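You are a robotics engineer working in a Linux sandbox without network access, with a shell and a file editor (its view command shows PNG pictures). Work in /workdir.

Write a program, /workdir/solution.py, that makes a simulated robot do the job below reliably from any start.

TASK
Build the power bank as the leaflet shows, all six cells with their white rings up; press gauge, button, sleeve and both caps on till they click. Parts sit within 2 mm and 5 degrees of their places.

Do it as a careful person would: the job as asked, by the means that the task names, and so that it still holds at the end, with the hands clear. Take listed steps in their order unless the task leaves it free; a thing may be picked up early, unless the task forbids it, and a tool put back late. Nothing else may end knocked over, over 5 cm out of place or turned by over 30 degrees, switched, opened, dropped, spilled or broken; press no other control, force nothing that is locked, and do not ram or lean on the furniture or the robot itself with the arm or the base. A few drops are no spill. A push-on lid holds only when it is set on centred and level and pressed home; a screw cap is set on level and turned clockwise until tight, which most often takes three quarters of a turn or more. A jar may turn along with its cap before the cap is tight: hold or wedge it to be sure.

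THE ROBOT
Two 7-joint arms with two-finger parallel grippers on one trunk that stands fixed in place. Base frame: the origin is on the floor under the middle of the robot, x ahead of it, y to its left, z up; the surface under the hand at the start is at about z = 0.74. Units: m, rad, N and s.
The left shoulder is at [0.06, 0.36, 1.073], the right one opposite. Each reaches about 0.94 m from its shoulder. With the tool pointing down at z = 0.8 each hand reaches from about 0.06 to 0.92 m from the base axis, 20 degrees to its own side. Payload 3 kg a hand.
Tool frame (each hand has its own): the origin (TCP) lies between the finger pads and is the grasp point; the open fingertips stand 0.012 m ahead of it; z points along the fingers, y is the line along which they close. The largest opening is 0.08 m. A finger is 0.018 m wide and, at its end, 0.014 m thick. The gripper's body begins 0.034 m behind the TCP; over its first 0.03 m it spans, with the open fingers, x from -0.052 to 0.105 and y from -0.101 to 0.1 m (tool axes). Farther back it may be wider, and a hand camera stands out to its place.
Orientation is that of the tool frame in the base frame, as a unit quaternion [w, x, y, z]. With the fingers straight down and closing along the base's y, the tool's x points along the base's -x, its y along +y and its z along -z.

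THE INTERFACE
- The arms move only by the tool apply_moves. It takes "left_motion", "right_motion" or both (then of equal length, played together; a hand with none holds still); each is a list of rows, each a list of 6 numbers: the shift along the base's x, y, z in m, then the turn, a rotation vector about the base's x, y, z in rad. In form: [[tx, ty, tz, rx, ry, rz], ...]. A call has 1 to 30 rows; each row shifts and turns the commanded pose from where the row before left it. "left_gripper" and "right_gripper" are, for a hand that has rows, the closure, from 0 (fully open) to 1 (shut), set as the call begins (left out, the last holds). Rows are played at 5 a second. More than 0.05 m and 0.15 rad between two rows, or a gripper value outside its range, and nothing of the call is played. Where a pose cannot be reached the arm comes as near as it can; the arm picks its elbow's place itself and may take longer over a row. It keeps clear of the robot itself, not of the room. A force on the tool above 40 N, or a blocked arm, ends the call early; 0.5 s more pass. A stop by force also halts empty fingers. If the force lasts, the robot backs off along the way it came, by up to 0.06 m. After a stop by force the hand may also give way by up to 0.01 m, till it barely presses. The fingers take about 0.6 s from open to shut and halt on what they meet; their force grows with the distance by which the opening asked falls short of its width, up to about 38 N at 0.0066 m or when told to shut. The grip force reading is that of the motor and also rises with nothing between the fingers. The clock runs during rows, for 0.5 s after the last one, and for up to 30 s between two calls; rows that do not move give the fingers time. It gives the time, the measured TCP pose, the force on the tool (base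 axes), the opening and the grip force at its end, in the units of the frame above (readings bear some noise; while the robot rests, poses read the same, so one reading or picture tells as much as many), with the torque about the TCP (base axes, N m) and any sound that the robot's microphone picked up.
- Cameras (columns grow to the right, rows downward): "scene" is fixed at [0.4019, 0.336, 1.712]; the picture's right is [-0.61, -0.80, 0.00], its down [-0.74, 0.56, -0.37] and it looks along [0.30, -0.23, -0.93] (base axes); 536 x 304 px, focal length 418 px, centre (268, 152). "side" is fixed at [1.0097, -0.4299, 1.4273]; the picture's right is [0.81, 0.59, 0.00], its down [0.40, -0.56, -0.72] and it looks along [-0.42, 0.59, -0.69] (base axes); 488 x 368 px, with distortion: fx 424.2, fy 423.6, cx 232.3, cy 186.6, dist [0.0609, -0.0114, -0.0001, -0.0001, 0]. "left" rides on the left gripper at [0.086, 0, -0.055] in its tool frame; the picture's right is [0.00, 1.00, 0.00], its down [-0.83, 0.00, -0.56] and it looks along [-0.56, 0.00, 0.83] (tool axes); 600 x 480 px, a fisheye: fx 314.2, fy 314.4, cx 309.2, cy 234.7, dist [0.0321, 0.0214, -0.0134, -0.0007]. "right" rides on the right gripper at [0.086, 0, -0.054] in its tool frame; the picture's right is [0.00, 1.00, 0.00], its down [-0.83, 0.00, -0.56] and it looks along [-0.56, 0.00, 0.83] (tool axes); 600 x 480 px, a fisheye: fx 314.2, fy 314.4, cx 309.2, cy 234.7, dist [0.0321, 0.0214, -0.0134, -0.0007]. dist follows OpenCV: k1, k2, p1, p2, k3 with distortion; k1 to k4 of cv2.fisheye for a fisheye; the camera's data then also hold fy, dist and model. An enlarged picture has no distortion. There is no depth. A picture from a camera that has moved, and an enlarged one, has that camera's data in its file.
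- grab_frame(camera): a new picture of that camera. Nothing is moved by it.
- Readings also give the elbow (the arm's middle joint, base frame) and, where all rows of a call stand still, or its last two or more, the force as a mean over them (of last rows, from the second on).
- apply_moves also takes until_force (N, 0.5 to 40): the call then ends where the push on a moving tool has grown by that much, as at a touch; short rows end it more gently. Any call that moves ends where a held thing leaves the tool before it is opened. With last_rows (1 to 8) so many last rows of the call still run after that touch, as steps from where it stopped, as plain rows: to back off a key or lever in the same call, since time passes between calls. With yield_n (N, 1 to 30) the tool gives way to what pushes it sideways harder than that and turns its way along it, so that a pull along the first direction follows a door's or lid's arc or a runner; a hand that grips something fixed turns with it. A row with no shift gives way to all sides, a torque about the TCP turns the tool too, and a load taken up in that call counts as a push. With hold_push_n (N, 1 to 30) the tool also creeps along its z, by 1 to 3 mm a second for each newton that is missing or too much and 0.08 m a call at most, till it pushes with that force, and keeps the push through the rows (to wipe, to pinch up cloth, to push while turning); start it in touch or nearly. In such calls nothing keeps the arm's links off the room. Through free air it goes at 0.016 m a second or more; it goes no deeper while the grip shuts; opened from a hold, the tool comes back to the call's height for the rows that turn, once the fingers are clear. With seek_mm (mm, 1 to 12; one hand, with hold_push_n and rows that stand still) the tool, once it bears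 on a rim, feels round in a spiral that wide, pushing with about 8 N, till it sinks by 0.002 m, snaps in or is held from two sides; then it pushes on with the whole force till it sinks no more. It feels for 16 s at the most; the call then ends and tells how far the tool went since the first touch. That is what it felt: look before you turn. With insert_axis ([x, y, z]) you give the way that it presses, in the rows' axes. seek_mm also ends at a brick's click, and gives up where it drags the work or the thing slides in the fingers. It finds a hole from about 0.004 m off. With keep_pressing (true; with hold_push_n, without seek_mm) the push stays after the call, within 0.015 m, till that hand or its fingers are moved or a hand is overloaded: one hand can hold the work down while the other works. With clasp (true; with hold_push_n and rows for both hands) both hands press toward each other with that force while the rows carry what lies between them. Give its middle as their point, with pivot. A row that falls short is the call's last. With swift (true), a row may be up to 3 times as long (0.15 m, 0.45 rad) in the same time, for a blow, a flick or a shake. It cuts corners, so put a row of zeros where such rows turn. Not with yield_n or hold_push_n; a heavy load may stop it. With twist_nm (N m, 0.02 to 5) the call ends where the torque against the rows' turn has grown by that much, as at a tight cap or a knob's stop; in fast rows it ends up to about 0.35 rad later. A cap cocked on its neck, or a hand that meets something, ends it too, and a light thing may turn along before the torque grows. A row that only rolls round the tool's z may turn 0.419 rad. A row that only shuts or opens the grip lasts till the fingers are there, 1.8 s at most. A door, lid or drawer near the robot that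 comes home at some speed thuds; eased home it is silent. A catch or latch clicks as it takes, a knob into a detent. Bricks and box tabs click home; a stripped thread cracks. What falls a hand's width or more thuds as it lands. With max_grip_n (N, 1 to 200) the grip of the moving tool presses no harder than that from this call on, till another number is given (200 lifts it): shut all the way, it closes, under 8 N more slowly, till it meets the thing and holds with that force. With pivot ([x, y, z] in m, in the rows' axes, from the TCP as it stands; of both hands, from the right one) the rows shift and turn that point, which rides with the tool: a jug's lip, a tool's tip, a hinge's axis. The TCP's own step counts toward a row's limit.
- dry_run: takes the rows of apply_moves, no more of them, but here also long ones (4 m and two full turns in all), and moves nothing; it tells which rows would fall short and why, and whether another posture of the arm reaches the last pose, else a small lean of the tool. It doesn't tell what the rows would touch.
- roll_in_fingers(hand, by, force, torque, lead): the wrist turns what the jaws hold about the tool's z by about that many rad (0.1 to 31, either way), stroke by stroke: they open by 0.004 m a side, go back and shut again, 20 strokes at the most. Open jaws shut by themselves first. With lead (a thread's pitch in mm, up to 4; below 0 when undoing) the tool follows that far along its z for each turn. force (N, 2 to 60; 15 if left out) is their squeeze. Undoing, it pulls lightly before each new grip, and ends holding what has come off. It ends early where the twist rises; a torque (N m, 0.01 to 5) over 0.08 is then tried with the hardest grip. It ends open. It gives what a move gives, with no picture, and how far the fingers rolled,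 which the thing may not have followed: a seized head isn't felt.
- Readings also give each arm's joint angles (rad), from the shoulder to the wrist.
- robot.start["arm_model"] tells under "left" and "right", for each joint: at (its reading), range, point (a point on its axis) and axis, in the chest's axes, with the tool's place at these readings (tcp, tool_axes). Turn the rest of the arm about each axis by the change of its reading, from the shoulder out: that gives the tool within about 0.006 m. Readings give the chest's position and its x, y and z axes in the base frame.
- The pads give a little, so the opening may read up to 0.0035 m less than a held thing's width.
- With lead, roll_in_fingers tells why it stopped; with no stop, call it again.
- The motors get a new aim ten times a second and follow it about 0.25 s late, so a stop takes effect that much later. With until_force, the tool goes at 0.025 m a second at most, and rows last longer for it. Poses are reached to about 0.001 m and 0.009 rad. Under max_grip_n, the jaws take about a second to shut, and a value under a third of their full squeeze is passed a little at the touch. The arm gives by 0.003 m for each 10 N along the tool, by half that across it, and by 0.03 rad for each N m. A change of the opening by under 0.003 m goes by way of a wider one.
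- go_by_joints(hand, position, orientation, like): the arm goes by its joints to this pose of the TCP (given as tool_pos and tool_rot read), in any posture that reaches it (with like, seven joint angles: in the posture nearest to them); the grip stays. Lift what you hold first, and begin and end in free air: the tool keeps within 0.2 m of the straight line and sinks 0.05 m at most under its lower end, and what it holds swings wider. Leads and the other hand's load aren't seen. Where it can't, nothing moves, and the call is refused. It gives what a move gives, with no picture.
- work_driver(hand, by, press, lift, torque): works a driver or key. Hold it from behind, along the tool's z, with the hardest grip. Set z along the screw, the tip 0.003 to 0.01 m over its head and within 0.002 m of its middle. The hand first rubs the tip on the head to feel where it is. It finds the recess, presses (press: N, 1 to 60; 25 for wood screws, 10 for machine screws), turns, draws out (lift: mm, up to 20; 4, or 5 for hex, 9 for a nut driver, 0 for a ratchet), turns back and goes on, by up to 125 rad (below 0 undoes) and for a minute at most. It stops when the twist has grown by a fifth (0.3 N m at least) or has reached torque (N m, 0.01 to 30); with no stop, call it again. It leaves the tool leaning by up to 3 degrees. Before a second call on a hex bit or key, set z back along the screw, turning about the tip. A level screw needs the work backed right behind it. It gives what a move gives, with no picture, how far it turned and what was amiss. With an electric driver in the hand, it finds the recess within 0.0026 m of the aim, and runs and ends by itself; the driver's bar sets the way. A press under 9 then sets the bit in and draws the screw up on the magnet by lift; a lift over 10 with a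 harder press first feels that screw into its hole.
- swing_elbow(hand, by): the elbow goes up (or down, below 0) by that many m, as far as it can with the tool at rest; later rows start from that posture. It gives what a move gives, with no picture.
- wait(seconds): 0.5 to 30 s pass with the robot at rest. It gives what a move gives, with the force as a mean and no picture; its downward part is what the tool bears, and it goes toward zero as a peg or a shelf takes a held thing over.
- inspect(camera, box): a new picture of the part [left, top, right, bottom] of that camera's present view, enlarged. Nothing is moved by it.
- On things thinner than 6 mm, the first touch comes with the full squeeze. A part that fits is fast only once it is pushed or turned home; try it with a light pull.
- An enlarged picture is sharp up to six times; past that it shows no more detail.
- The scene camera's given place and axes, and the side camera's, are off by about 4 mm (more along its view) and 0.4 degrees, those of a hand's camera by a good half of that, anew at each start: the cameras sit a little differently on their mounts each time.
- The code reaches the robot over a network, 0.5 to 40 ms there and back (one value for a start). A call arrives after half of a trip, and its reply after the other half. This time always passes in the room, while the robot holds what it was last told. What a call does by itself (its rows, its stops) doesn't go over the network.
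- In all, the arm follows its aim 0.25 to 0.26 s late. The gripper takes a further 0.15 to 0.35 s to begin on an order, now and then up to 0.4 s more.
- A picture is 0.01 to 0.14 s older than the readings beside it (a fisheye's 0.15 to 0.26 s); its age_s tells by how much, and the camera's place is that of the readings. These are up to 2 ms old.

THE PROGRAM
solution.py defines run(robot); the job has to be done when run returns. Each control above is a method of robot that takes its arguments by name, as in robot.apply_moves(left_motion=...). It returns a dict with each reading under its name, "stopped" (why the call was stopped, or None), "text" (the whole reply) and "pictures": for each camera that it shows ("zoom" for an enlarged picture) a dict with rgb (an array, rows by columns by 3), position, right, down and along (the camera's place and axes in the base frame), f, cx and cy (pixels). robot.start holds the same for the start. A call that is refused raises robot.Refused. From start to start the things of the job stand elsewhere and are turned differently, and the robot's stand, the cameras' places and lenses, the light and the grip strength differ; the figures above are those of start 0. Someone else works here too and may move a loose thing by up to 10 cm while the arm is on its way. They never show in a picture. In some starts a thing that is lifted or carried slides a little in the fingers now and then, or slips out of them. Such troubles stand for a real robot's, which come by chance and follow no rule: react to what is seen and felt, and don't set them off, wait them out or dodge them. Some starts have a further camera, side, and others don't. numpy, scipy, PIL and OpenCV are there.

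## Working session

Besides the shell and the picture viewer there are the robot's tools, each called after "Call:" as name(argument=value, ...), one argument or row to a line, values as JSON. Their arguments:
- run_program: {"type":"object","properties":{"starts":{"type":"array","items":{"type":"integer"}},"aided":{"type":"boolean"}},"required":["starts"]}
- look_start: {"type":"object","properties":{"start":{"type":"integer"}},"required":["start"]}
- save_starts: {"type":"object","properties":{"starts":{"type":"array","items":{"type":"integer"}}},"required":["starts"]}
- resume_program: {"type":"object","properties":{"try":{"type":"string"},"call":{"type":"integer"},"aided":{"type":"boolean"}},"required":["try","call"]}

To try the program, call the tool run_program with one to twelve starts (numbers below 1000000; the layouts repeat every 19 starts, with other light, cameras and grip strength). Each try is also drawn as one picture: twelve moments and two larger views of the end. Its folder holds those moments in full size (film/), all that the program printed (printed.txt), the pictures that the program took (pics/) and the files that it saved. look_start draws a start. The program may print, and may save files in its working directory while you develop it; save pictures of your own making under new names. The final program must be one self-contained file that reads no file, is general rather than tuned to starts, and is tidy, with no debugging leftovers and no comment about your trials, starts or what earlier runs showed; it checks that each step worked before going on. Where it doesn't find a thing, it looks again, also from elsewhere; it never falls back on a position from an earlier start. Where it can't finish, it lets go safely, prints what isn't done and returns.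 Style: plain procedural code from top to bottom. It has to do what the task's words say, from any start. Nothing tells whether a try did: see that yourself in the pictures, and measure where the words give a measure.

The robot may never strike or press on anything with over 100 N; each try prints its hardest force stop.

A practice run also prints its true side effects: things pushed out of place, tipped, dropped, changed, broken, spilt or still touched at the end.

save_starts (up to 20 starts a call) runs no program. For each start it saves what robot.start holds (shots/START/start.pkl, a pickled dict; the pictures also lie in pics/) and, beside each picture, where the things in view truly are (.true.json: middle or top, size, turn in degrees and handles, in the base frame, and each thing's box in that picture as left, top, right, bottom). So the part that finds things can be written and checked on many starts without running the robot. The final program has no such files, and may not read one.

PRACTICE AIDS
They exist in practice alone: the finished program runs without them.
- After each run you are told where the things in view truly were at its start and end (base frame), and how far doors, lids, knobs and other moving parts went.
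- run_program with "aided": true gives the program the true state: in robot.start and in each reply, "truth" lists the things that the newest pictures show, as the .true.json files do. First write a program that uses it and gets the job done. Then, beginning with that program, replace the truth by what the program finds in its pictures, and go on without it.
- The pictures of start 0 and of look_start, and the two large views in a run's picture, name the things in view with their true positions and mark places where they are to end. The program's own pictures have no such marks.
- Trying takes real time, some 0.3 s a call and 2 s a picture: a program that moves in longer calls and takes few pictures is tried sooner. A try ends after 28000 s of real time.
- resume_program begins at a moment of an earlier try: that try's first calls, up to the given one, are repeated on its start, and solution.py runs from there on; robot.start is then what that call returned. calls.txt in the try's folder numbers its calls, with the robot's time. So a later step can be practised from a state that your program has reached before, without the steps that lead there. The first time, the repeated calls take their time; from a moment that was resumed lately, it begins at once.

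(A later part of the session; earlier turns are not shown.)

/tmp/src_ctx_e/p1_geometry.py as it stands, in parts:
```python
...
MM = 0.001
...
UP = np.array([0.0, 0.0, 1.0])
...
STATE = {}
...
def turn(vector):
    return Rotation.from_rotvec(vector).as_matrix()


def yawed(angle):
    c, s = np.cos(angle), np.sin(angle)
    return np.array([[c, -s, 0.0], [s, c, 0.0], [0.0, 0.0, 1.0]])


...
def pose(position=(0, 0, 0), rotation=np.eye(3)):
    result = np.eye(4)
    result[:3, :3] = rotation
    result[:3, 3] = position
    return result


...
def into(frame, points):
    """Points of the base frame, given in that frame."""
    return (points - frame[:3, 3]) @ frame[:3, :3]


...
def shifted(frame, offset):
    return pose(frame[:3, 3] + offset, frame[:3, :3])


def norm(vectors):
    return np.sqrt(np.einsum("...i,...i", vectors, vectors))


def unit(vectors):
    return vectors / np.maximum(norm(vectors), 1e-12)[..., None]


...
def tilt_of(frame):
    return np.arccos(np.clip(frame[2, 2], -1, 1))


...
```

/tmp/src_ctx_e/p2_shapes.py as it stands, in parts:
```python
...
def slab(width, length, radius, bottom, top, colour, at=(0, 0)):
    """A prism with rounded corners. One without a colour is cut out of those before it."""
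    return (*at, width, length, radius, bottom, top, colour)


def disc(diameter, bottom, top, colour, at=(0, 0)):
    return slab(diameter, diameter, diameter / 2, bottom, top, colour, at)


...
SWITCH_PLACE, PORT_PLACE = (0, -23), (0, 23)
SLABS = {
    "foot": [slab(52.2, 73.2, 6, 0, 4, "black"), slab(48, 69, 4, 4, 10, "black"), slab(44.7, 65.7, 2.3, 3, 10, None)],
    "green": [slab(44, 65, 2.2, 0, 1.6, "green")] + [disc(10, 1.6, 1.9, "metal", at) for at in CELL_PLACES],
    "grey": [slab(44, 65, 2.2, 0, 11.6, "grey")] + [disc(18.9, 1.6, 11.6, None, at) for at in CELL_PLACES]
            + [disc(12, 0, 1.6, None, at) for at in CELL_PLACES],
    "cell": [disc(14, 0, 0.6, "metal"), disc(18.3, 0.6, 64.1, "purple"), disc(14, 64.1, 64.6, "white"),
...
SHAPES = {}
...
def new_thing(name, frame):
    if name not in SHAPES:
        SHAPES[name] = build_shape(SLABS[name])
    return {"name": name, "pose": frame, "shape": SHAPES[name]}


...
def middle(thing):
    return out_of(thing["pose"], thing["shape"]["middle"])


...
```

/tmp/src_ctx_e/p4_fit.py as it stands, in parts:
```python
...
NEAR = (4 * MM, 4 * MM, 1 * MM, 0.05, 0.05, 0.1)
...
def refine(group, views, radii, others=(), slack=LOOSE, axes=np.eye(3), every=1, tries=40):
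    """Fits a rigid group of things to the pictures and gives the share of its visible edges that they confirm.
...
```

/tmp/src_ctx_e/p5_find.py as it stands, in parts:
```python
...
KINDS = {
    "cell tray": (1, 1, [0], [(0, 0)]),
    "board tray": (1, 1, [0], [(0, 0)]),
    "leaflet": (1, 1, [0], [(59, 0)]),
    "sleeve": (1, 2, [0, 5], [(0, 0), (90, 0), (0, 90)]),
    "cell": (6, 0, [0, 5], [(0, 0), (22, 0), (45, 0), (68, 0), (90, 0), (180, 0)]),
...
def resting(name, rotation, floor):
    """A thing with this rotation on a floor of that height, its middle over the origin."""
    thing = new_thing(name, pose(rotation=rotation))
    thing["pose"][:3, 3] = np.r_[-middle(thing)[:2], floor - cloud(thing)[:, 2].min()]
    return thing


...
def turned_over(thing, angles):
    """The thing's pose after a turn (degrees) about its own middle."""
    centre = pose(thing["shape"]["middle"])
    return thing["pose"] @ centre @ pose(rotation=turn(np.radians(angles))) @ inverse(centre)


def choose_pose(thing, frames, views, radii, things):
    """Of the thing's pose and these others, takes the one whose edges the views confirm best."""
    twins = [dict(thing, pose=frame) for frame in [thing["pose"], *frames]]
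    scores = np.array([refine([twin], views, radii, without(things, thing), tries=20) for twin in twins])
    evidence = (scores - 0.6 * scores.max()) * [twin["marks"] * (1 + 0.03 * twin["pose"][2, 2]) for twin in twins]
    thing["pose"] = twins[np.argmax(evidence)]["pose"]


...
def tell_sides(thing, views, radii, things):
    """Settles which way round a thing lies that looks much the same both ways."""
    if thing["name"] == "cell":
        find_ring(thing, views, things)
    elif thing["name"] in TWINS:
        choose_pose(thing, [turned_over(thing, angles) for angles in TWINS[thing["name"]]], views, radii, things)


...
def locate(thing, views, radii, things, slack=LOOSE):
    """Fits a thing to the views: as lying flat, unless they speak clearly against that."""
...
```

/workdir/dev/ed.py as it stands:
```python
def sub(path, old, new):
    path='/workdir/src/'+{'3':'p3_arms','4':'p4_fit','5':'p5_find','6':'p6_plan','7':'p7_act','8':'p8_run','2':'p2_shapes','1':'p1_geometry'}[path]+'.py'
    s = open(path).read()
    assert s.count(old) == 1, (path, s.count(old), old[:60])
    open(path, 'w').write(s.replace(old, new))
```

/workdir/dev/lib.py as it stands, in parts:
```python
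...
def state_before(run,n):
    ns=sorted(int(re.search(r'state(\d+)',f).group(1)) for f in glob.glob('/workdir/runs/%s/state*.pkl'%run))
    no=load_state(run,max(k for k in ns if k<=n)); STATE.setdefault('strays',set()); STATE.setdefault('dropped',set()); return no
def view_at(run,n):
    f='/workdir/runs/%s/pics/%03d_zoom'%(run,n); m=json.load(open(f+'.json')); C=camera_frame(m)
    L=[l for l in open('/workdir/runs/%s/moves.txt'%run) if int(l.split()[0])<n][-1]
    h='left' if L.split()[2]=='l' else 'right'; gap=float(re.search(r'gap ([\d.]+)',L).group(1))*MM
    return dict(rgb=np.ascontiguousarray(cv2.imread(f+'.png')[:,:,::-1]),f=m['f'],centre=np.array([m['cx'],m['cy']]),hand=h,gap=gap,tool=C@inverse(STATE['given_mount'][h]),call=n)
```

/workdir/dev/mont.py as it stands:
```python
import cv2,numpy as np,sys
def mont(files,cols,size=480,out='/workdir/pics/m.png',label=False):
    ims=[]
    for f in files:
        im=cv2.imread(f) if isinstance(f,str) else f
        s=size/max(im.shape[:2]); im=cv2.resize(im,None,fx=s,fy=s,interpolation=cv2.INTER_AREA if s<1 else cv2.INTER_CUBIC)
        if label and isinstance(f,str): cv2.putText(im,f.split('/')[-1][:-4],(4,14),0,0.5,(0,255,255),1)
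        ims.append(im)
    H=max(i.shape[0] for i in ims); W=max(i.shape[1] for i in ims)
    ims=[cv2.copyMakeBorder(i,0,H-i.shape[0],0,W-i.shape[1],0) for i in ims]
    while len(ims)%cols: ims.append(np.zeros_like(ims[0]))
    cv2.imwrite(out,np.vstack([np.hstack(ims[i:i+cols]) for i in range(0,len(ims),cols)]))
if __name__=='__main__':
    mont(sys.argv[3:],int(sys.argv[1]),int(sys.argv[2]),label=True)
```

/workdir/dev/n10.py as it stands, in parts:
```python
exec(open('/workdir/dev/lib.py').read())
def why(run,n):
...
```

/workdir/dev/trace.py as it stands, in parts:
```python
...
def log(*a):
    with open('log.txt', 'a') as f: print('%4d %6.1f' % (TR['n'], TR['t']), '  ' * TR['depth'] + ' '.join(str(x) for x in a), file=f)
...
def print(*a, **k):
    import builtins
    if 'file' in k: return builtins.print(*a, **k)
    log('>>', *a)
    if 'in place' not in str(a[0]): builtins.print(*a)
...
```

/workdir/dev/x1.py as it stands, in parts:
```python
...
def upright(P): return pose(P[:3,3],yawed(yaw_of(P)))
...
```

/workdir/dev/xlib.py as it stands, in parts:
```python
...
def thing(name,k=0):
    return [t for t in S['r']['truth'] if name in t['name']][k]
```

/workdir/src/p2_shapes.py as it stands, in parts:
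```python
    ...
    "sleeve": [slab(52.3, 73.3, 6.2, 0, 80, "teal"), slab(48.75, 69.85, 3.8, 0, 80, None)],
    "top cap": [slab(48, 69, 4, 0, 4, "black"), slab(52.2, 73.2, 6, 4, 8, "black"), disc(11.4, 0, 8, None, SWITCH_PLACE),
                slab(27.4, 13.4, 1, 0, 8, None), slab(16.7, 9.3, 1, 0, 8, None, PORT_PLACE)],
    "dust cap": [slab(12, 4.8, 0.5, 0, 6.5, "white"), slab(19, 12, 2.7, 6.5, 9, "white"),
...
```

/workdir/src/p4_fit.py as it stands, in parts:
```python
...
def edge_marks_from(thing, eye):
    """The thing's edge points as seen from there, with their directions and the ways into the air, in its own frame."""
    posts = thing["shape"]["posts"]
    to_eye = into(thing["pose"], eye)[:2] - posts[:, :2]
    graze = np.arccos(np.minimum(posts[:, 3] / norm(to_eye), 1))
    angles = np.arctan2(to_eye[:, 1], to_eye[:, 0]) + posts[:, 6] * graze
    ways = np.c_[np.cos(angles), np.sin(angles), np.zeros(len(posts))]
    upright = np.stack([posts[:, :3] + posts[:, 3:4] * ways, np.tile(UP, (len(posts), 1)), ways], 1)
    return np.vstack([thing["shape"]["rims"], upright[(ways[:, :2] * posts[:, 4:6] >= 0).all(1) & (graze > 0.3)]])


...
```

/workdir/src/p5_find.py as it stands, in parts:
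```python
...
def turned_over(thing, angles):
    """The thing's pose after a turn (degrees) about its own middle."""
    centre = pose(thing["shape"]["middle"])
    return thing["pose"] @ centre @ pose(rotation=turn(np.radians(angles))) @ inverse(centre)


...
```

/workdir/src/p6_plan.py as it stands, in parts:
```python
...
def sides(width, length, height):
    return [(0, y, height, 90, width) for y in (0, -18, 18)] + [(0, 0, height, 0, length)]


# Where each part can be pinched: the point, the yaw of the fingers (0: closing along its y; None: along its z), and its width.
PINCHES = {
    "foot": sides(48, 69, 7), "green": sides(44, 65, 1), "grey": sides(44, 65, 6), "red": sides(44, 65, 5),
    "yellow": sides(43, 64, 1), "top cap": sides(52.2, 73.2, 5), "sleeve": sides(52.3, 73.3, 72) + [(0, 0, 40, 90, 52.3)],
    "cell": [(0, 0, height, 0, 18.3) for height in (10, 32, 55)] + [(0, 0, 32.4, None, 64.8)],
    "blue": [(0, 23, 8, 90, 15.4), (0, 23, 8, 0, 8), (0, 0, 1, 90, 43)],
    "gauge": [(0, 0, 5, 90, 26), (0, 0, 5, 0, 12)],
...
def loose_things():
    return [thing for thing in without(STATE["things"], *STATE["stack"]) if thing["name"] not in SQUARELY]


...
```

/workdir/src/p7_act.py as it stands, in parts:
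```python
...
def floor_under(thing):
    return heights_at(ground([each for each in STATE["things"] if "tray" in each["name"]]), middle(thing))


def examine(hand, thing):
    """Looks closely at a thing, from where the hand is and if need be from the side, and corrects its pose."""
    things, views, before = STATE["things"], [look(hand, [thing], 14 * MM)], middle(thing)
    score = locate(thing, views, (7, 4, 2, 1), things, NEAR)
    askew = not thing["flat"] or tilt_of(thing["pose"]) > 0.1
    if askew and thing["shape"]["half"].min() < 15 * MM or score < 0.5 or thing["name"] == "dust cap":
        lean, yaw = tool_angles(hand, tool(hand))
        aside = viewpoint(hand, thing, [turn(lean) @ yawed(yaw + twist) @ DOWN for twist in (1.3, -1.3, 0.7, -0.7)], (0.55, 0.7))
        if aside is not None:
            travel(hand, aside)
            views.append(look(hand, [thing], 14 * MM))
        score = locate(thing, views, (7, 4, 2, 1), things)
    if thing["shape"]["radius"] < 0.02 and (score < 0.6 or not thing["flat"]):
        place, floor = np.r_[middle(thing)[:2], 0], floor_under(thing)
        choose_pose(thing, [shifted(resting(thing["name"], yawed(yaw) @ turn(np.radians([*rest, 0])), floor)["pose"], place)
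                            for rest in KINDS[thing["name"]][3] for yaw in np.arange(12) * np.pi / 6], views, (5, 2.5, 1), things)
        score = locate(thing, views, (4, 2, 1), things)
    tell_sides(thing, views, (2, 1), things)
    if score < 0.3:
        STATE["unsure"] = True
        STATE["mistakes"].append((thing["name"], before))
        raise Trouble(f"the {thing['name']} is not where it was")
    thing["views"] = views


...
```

View /workdir/pics/m.png

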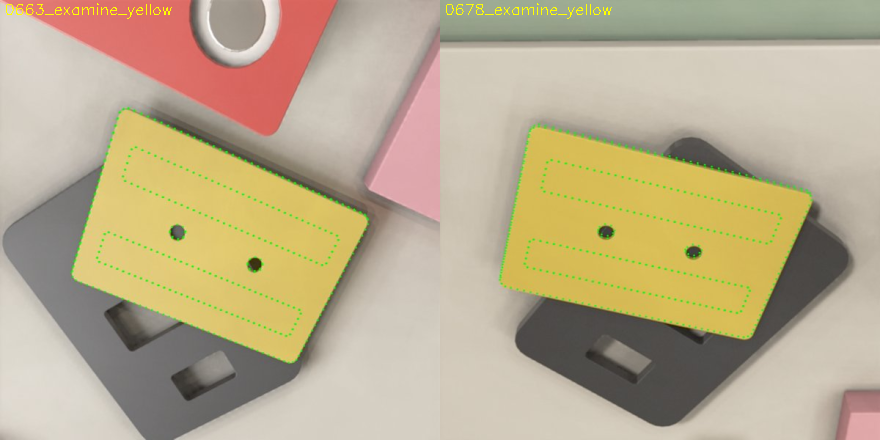

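```bash
cd /workdir && python3 - <<'EOF'
s=open('dev/lib.py').read()
s=s.replace("""    f='/workdir/runs/%s/pics/%03d_zoom'%(run,n); m""","""    k=[int(l.split()[0]) for l in open('/workdir/runs/%s/calls.txt'%run) if 'inspect' in l].index(n)
    f=sorted(glob.glob('/workdir/runs/%s/pics/*_zoom.png'%run),key=lambda f:int(os.path.basename(f).split('_')[0]))[k][:-4]; m""")
s+='''
def examines(pattern,names):
    for f in sorted(glob.glob('/workdir/runs/%s/log.txt'%pattern)):
        run=f.split('/')[-2]; block=[]
        if not os.path.isdir('/workdir/runs/%s/pics'%run): continue
        for l in open(f):
            m=re.search(r'refine (.+?) \\[([\\d, ]+)\\] (\\w*) s=([\\d.]+) n=\\d+ \\((.+?)\\) yaw (\\S+) tilt (\\S+)',l)
            if m: block.append(m); continue
            m=re.search(r'EXAMINE (.+?) \\((.+?)\\) yaw (\\S+) tilt (\\S+) (?:err \\[(.+?)\\] yaw (\\S+) T(\\d+))?',l)
            if m and m.group(1) in names and block:
                yield dict(run=run,name=m.group(1),calls=[int(c) for c in block[-1].group(2).split(',')],first=block[0].groups(),tilt=float(m.group(4)),T=m.group(7) and int(m.group(7)),err=m.group(5) and np.array(m.group(5).split(),float),pos=np.array(m.group(2).split(),float),yaw=float(m.group(3)))
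            if ' choose ' not in l: block=[]
'''
open('dev/lib.py','w').write(s)
EOF
cat > dev/n11.py <<'EOF'
exec(open('/workdir/dev/lib.py').read())
E=[e for e in examines('034_start123',['top cap']) if e['T']==180]
base=SLABS['top cap'][:]
for depth in (4,4.5,5,5.5,6):
  for w in (0,-0.7,-1.4):
    SLABS['top cap']=base[:2]+[slab(44.7+w,65.7+w,2.3,0,depth,None)]+base[2:]; SHAPES.pop('top cap',None); out=[]
    for e in E:
        state_before(e['run'],e['calls'][0]); V=e.setdefault('V',[view_at(e['run'],c) for c in e['calls']])
        th=new_thing('top cap',pose(e['pos']*MM+[0,0,0.003],yawed(np.radians(e['yaw'])))); th['pose']=turned_over(th,(0,180,0))
        s=refine([th],V,(7,4,2,1)); out.append('%.2f z%.1f'%(s,th['pose'][2,3]*1e3))
    print(depth,w,*out)
EOF
python3 dev/n11.py
```

```text
4 0 0.58 z748.6 0.46 z748.9 0.54 z747.6 0.79 z761.7
4 -0.7 0.57 z749.2 0.47 z749.4 0.51 z749.1 0.70 z762.4
4 -1.4 0.53 z749.2 0.46 z749.2 0.55 z749.5 0.64 z761.6
4.5 0 0.57 z748.7 0.46 z748.1 0.52 z748.1 0.76 z761.7
4.5 -0.7 0.56 z749.2 0.47 z749.1 0.50 z749.0 0.70 z762.3
4.5 -1.4 0.52 z749.1 0.49 z749.2 0.54 z749.4 0.65 z761.7
5 0 0.57 z748.8 0.48 z747.3 0.54 z747.5 0.76 z761.7
5 -0.7 0.55 z749.2 0.46 z749.5 0.50 z749.1 0.71 z762.3
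5 -1.4 0.52 z749.1 0.48 z749.2 0.53 z749.4 0.63 z761.6
5.5 0 0.56 z748.8 0.45 z749.3 0.52 z747.9 0.76 z761.8
5.5 -0.7 0.54 z749.2 0.46 z749.1 0.51 z749.2 0.69 z762.3
5.5 -1.4 0.52 z749.1 0.48 z749.2 0.53 z749.5 0.62 z761.6
6 0 0.56 z748.9 0.45 z748.9 0.53 z747.5 0.74 z761.8
6 -0.7 0.55 z749.2 0.46 z749.1 0.50 z749.3 0.69 z762.5
6 -1.4 0.52 z749.1 0.49 z749.2 0.52 z749.4 0.60 z763.9
```

```bash
cd /workdir && cat > /tmp/e3.py <<'EOF'
exec(open('/workdir/dev/ed.py').read())
sub('2', '''    "top cap": [slab(48, 69, 4, 0, 4, "black"), slab(52.2, 73.2, 6, 4, 8, "black"), disc(11.4, 0, 8, None, SWITCH_PLACE),
                slab(27.4, 13.4, 1, 0, 8, None), slab(16.7, 9.3, 1, 0, 8, None, PORT_PLACE)],''',
'''    "top cap": [slab(48, 69, 4, 0, 4, "black"), slab(44.7, 65.7, 2.3, 0, 4, None), slab(52.2, 73.2, 6, 4, 8, "black"),
                disc(11.4, 4, 8, None, SWITCH_PLACE), slab(27.4, 13.4, 1, 4, 8, None),
                slab(16.7, 9.3, 1, 4, 8, None, PORT_PLACE)],''')
sub('5', '''    centre = pose(thing["shape"]["middle"])
''', '''    centre = pose(thing["shape"]["cloud"].mean(0) * UP)
''')
EOF
python3 /tmp/e3.py; sed -n '/^def build_shape/,/^def without/p' src/p2*.py; cat > dev/n12.py <<'EOF'
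exec(open('/workdir/dev/lib.py').read())
for n in ('cell','gauge','blue','red','sleeve','top cap'): print(n,new_thing(n,None)['shape']['cloud'].mean(0)[2]*1e3,end='; ')
print()
R={}
for e in examines('03[2-4]*',['top cap','yellow','red','blue','green','grey']):
    if e['tilt']>3 or e['T'] is None or norm(e['err'])>10: continue
    if e['T']<90 and len(R.get((e['name'],False),[]))>=22: continue
    state_before(e['run'],e['calls'][0]); V=[view_at(e['run'],c) for c in e['calls']]
    th=new_thing(e['name'],pose(e['pos']*MM,yawed(np.radians(e['yaw']))))
    others=[t for t in STATE['things'] if t['name']!=e['name']]
    tw=[dict(th,pose=turned_over(th,a)) for a in [(0,0,0),(180,0,0),(0,180,0)]]
    s=np.array([refine([t],V,(7,4,2,1),others,tries=20) for t in tw]); n=np.array([t['marks'] for t in tw])
    ev=(s-0.6*s.max())*n; k=1+np.argmax(ev[1:])
    R.setdefault((e['name'],e['T']>90),[]).append('%.2f/%.2f%s'%(s[0],s[k],'!' if (ev[k]>ev[0])!=(e['T']>90) else ''))
for k in sorted(R): print(k,*R[k])
EOF
time python3 dev/n12.py
```

```text
def build_shape(pieces):
    shape = build_layers(pieces)
    spacing = max(shape["half"].max() * 2, shape["height"]) / MM / 40
    shape["rims"] = build_rims(shape, pieces, spacing)
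    shape["posts"] = build_posts(pieces, spacing)
    shape["skin"], shape["normals"], shape["colours"] = build_skin(shape, pieces, 2 * spacing)
    shape["outline"] = build_rims(shape, pieces, 2.5)[:, 0]
    shape["cloud"] = np.vstack([shape["outline"], build_skin(shape, pieces, np.clip(spacing, 3.5, 7))[0]])
    shape["corners"] = grid([-1, 1], [-1, 1], [0, 1]) * [*shape["half"], shape["height"]]
    shape["middle"] = shape["corners"].mean(0)
    shape["radius"] = norm(shape["corners"][0] - shape["middle"])
    return shape


def new_thing(name, frame):
    if name not in SHAPES:
        SHAPES[name] = build_shape(SLABS[name])
    return {"name": name, "pose": frame, "shape": SHAPES[name]}


def without(things, *left_out):
cell 33.75108303249099; gauge 6.238095238095232; blue 2.193090909090914; red 5.763395225464196; sleeve 39.999999999999545; top cap 4.597701149425249; 
('blue', False) 0.83/0.99 0.82/0.98 0.88/0.98 0.89/0.99 0.88/0.96 0.82/0.97 0.90/0.98 0.87/0.98 0.88/0.96 0.88/0.99 0.82/0.98
('green', False) 0.92/0.93 0.97/1.00 0.97/0.99 0.89/0.97 0.98/0.96 0.98/1.00 0.96/0.94 0.99/1.00 0.94/0.97 0.93/0.99 0.98/1.00 0.92/0.97 0.93/0.94 0.94/0.96 0.94/0.99 0.96/0.99 0.97/1.00 0.98/0.98 0.87/0.98 0.95/1.00 0.90/0.95 0.96/0.95
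('grey', False) 0.67/0.26 0.72/0.27 0.79/0.28 0.69/0.30 0.40/0.33 0.65/0.29 0.71/0.28 0.74/0.24 0.68/0.25 0.73/0.32 0.72/0.48 0.68/0.66 0.77/0.29 0.70/0.27 0.75/0.31 0.72/0.30 0.71/0.32 0.73/0.33 0.75/0.32 0.68/0.26 0.74/0.45
('red', False) 0.88/0.56 0.85/0.44 0.92/0.50 0.85/0.40 0.85/0.56 0.88/0.47 0.87/0.40 0.89/0.50 0.79/0.47 0.89/0.43 0.82/0.48 0.77/0.40 0.91/0.49 0.92/0.54 0.89/0.48 0.91/0.50 0.86/0.38
('top cap', False) 0.76/0.46 0.76/0.43 0.69/0.40 0.79/0.55 0.78/0.49 0.71/0.43 0.79/0.45 0.69/0.47 0.80/0.40 0.78/0.46 0.78/0.44 0.72/0.40
('top cap', True) 0.57/0.57 0.49/0.45! 0.54/0.53 0.87/0.55!
('yellow', False) 0.99/0.99 0.99/0.99 0.98/0.99 0.99/0.99 1.00/1.00 0.99/0.99 0.99/0.99 0.99/0.99 1.00/0.99 0.99/0.99 0.99/0.99 0.99/0.99 1.00/1.00 0.99/0.99 0.99/0.98 0.99/0.99 0.99/0.99 1.00/1.00
('yellow', True) 0.41/0.93 0.37/0.83 0.38/0.85 0.36/0.86
real	0m10.441s
user	0m9.386s
sys	0m0.470s
```

```bash
cd /workdir && cat > /tmp/e4.py <<'EOF'
exec(open('/workdir/dev/ed.py').read())
sub('5', '''    centre = pose(thing["shape"]["cloud"].mean(0) * UP)
''', '''    centre = pose(np.array(PINCHES[thing["name"]][-1][:3]) * MM)
''')
sub('6', '''"top cap": sides(52.2, 73.2, 5)''', '''"top cap": sides(52.2, 73.2, 6)''')
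sub('6', '''None: along its z), and its width.''', '''None: along its z), and its width.
# The last pinch of each is at its middle.''')
sub('7', '''        score = locate(thing, views, (7, 4, 2, 1), things)
    if thing["shape"]["radius"] < 0.02 and (score < 0.6 or not thing["flat"]):
        place, floor = np.r_[middle(thing)[:2], 0], floor_under(thing)
        choose_pose(thing, [shifted(resting(thing["name"], yawed(yaw) @ turn(np.radians([*rest, 0])), floor)["pose"], place)
                            for rest in KINDS[thing["name"]][3] for yaw in np.arange(12) * np.pi / 6], views, (5, 2.5, 1), things)
        score = locate(thing, views, (4, 2, 1), things)
    tell_sides(thing, views, (2, 1), things)
    if score < 0.3:
''', '''        score = locate(thing, views, (7, 4, 2, 1), things)
    if reconsider(thing, views, score) < 0.3:
''')
sub('7', '''def examine(hand, thing):''', '''def reconsider(thing, views, score):
    """Tries the other ways in which a thing that was fitted with that score may lie, and gives its new score."""
    things = STATE["things"]
    if thing["shape"]["radius"] < 0.02 and (score < 0.6 or not thing["flat"]):
        place, floor = np.r_[middle(thing)[:2], 0], floor_under(thing)
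        choose_pose(thing, [shifted(resting(thing["name"], yawed(yaw) @ turn(np.radians([*rest, 0])), floor)["pose"], place)
                            for rest in KINDS[thing["name"]][3] for yaw in np.arange(12) * np.pi / 6], views, (5, 2.5, 1), things)
        score = locate(thing, views, (4, 2, 1), things)
    tell_sides(thing, views, (2, 1), things)
    return score


def examine(hand, thing):''')
EOF
python3 /tmp/e4.py; cat > dev/n13.py <<'EOF'
exec(open('/workdir/dev/lib.py').read())
name=sys.argv[1]; exec(os.environ.get('X',''))
good=tot=0
for e in examines('03[0-9]*',[name]):
    if len(e['calls'])<2 and e['tilt']<20: continue
    state_before(e['run'],e['calls'][0]); V=[view_at(e['run'],c) for c in e['calls']]
    th=[t for t in loose_things() if t['name']==name][0]
    if norm(middle(th)-e['pos']*MM)>0.022: continue
    t0=np.degrees(tilt_of(th['pose']))
    s=locate(th,V[:1],(7,4,2,1),STATE['things'],NEAR)
    if len(V)>1: s=locate(th,V,(7,4,2,1),STATE['things'])
    s=reconsider(th,V,s); t=np.degrees(tilt_of(th['pose']))
    ref=e['T'] if e['T'] is not None else e['tilt']
    tot+=1; good+=abs(t-ref)<12
    if abs(t-ref)>=12 or len(sys.argv)>2: print(e['run'],e['calls'],'start %.0f then %.0f now %.0f true %s s=%.2f'%(t0,e['tilt'],t,e['T'],s))
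print(good,'of',tot)
EOF
time python3 dev/n13.py gauge; python3 dev/n13.py button; python3 dev/n13.py "dust cap"
```

```text
034_start120 [597, 599] start 89 then 103 now 103 true 90 s=0.82
034_start127 [653, 656] start 14 then 99 now 99 true 13 s=0.67
034_start127 [712, 714] start 90 then 112 now 112 true 13 s=0.67
034_start127 [719, 722] start 90 then 93 now 92 true 13 s=0.66
034_start127 [728, 730] start 90 then 118 now 118 true 13 s=0.55
034_start127 [788, 790] start 15 then 101 now 101 true 13 s=0.64
034_start127 [900, 902] start 15 then 101 now 101 true 13 s=0.62
034_start127 [954, 956] start 15 then 12 now 98 true 13 s=0.61
3 of 11
033_start99 [721, 723] start 0 then 59 now 38 true 90 s=0.34
033_start99 [777, 779] start 0 then 16 now 31 true 90 s=0.47
033_start99 [833, 836] start 0 then 26 now 40 true 90 s=0.44
033_start99 [934, 936] start 0 then 36 now 33 true 90 s=0.46
033_start99 [982, 984] start 0 then 0 now 27 true 90 s=0.44
034_start122 [577, 579] start 85 then 90 now 90 true 74 s=0.88
034_start122 [622, 625] start 81 then 90 now 90 true 74 s=0.79
034_start122 [671, 674] start 18 then 90 now 95 true 74 s=0.68
034_start122 [718, 720] start 90 then 90 now 90 true 74 s=0.86
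034_start122 [766, 768] start 82 then 90 now 90 true 74 s=0.83
034_start122 [817, 819] start 84 then 90 now 90 true 74 s=0.85
7 of 18
21 of 21
real	0m12.996s
user	0m12.632s
sys	0m0.245s
```

```bash
cd /workdir && cat > /tmp/e5.py <<'EOF'
exec(open('/workdir/dev/ed.py').read())
sub('4', '''    """The thing's edge points as seen from there, with their directions and the ways into the air, in its own frame."""
    posts = thing["shape"]["posts"]
    to_eye = into(thing["pose"], eye)[:2] - posts[:, :2]
''', '''    """The thing's edge points as seen from there, with their directions and the ways into the air, in its own frame.

    What is only printed on a face doesn't count when that face is seen edge-on.
    """
    posts, rims, eye = thing["shape"]["posts"], thing["shape"]["rims"], into(thing["pose"], eye)
    rims = rims[(rims[:, 2, 2] < 0.99) | (unit(eye - rims[:, 0])[:, 2] > 0.35)]
    to_eye = eye[:2] - posts[:, :2]
''')
sub('4', '''np.vstack([thing["shape"]["rims"], upright[''', '''np.vstack([rims, upright[''')
EOF
python3 /tmp/e5.py; python3 dev/n13.py gauge v;  python3 dev/mont.py 4 330 runs/034_start122/v/057[79]_ex* runs/034_start128/v/075*_ex* runs/033_start99/v/072[13]_ex* runs/034_start120/v/059[79]_ex*
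```

```text
033_start98 [580, 582] start 23 then 13 now 13 true 13 s=0.91
034_start120 [597, 599] start 89 then 103 now 102 true 90 s=0.70
034_start127 [653, 656] start 14 then 99 now 12 true 13 s=0.50
034_start127 [712, 714] start 90 then 112 now 11 true 13 s=0.58
034_start127 [719, 722] start 90 then 93 now 92 true 13 s=0.71
034_start127 [728, 730] start 90 then 118 now 12 true 13 s=0.52
034_start127 [788, 790] start 15 then 101 now 12 true 13 s=0.51
034_start127 [845, 847] start 99 then 120 now 12 true 13 s=0.59
034_start127 [900, 902] start 15 then 101 now 12 true 13 s=0.50
034_start127 [954, 956] start 15 then 12 now 12 true 13 s=0.50
034_start128 [618, 620] start 19 then 13 now 13 true 13 s=0.60
9 of 11
```

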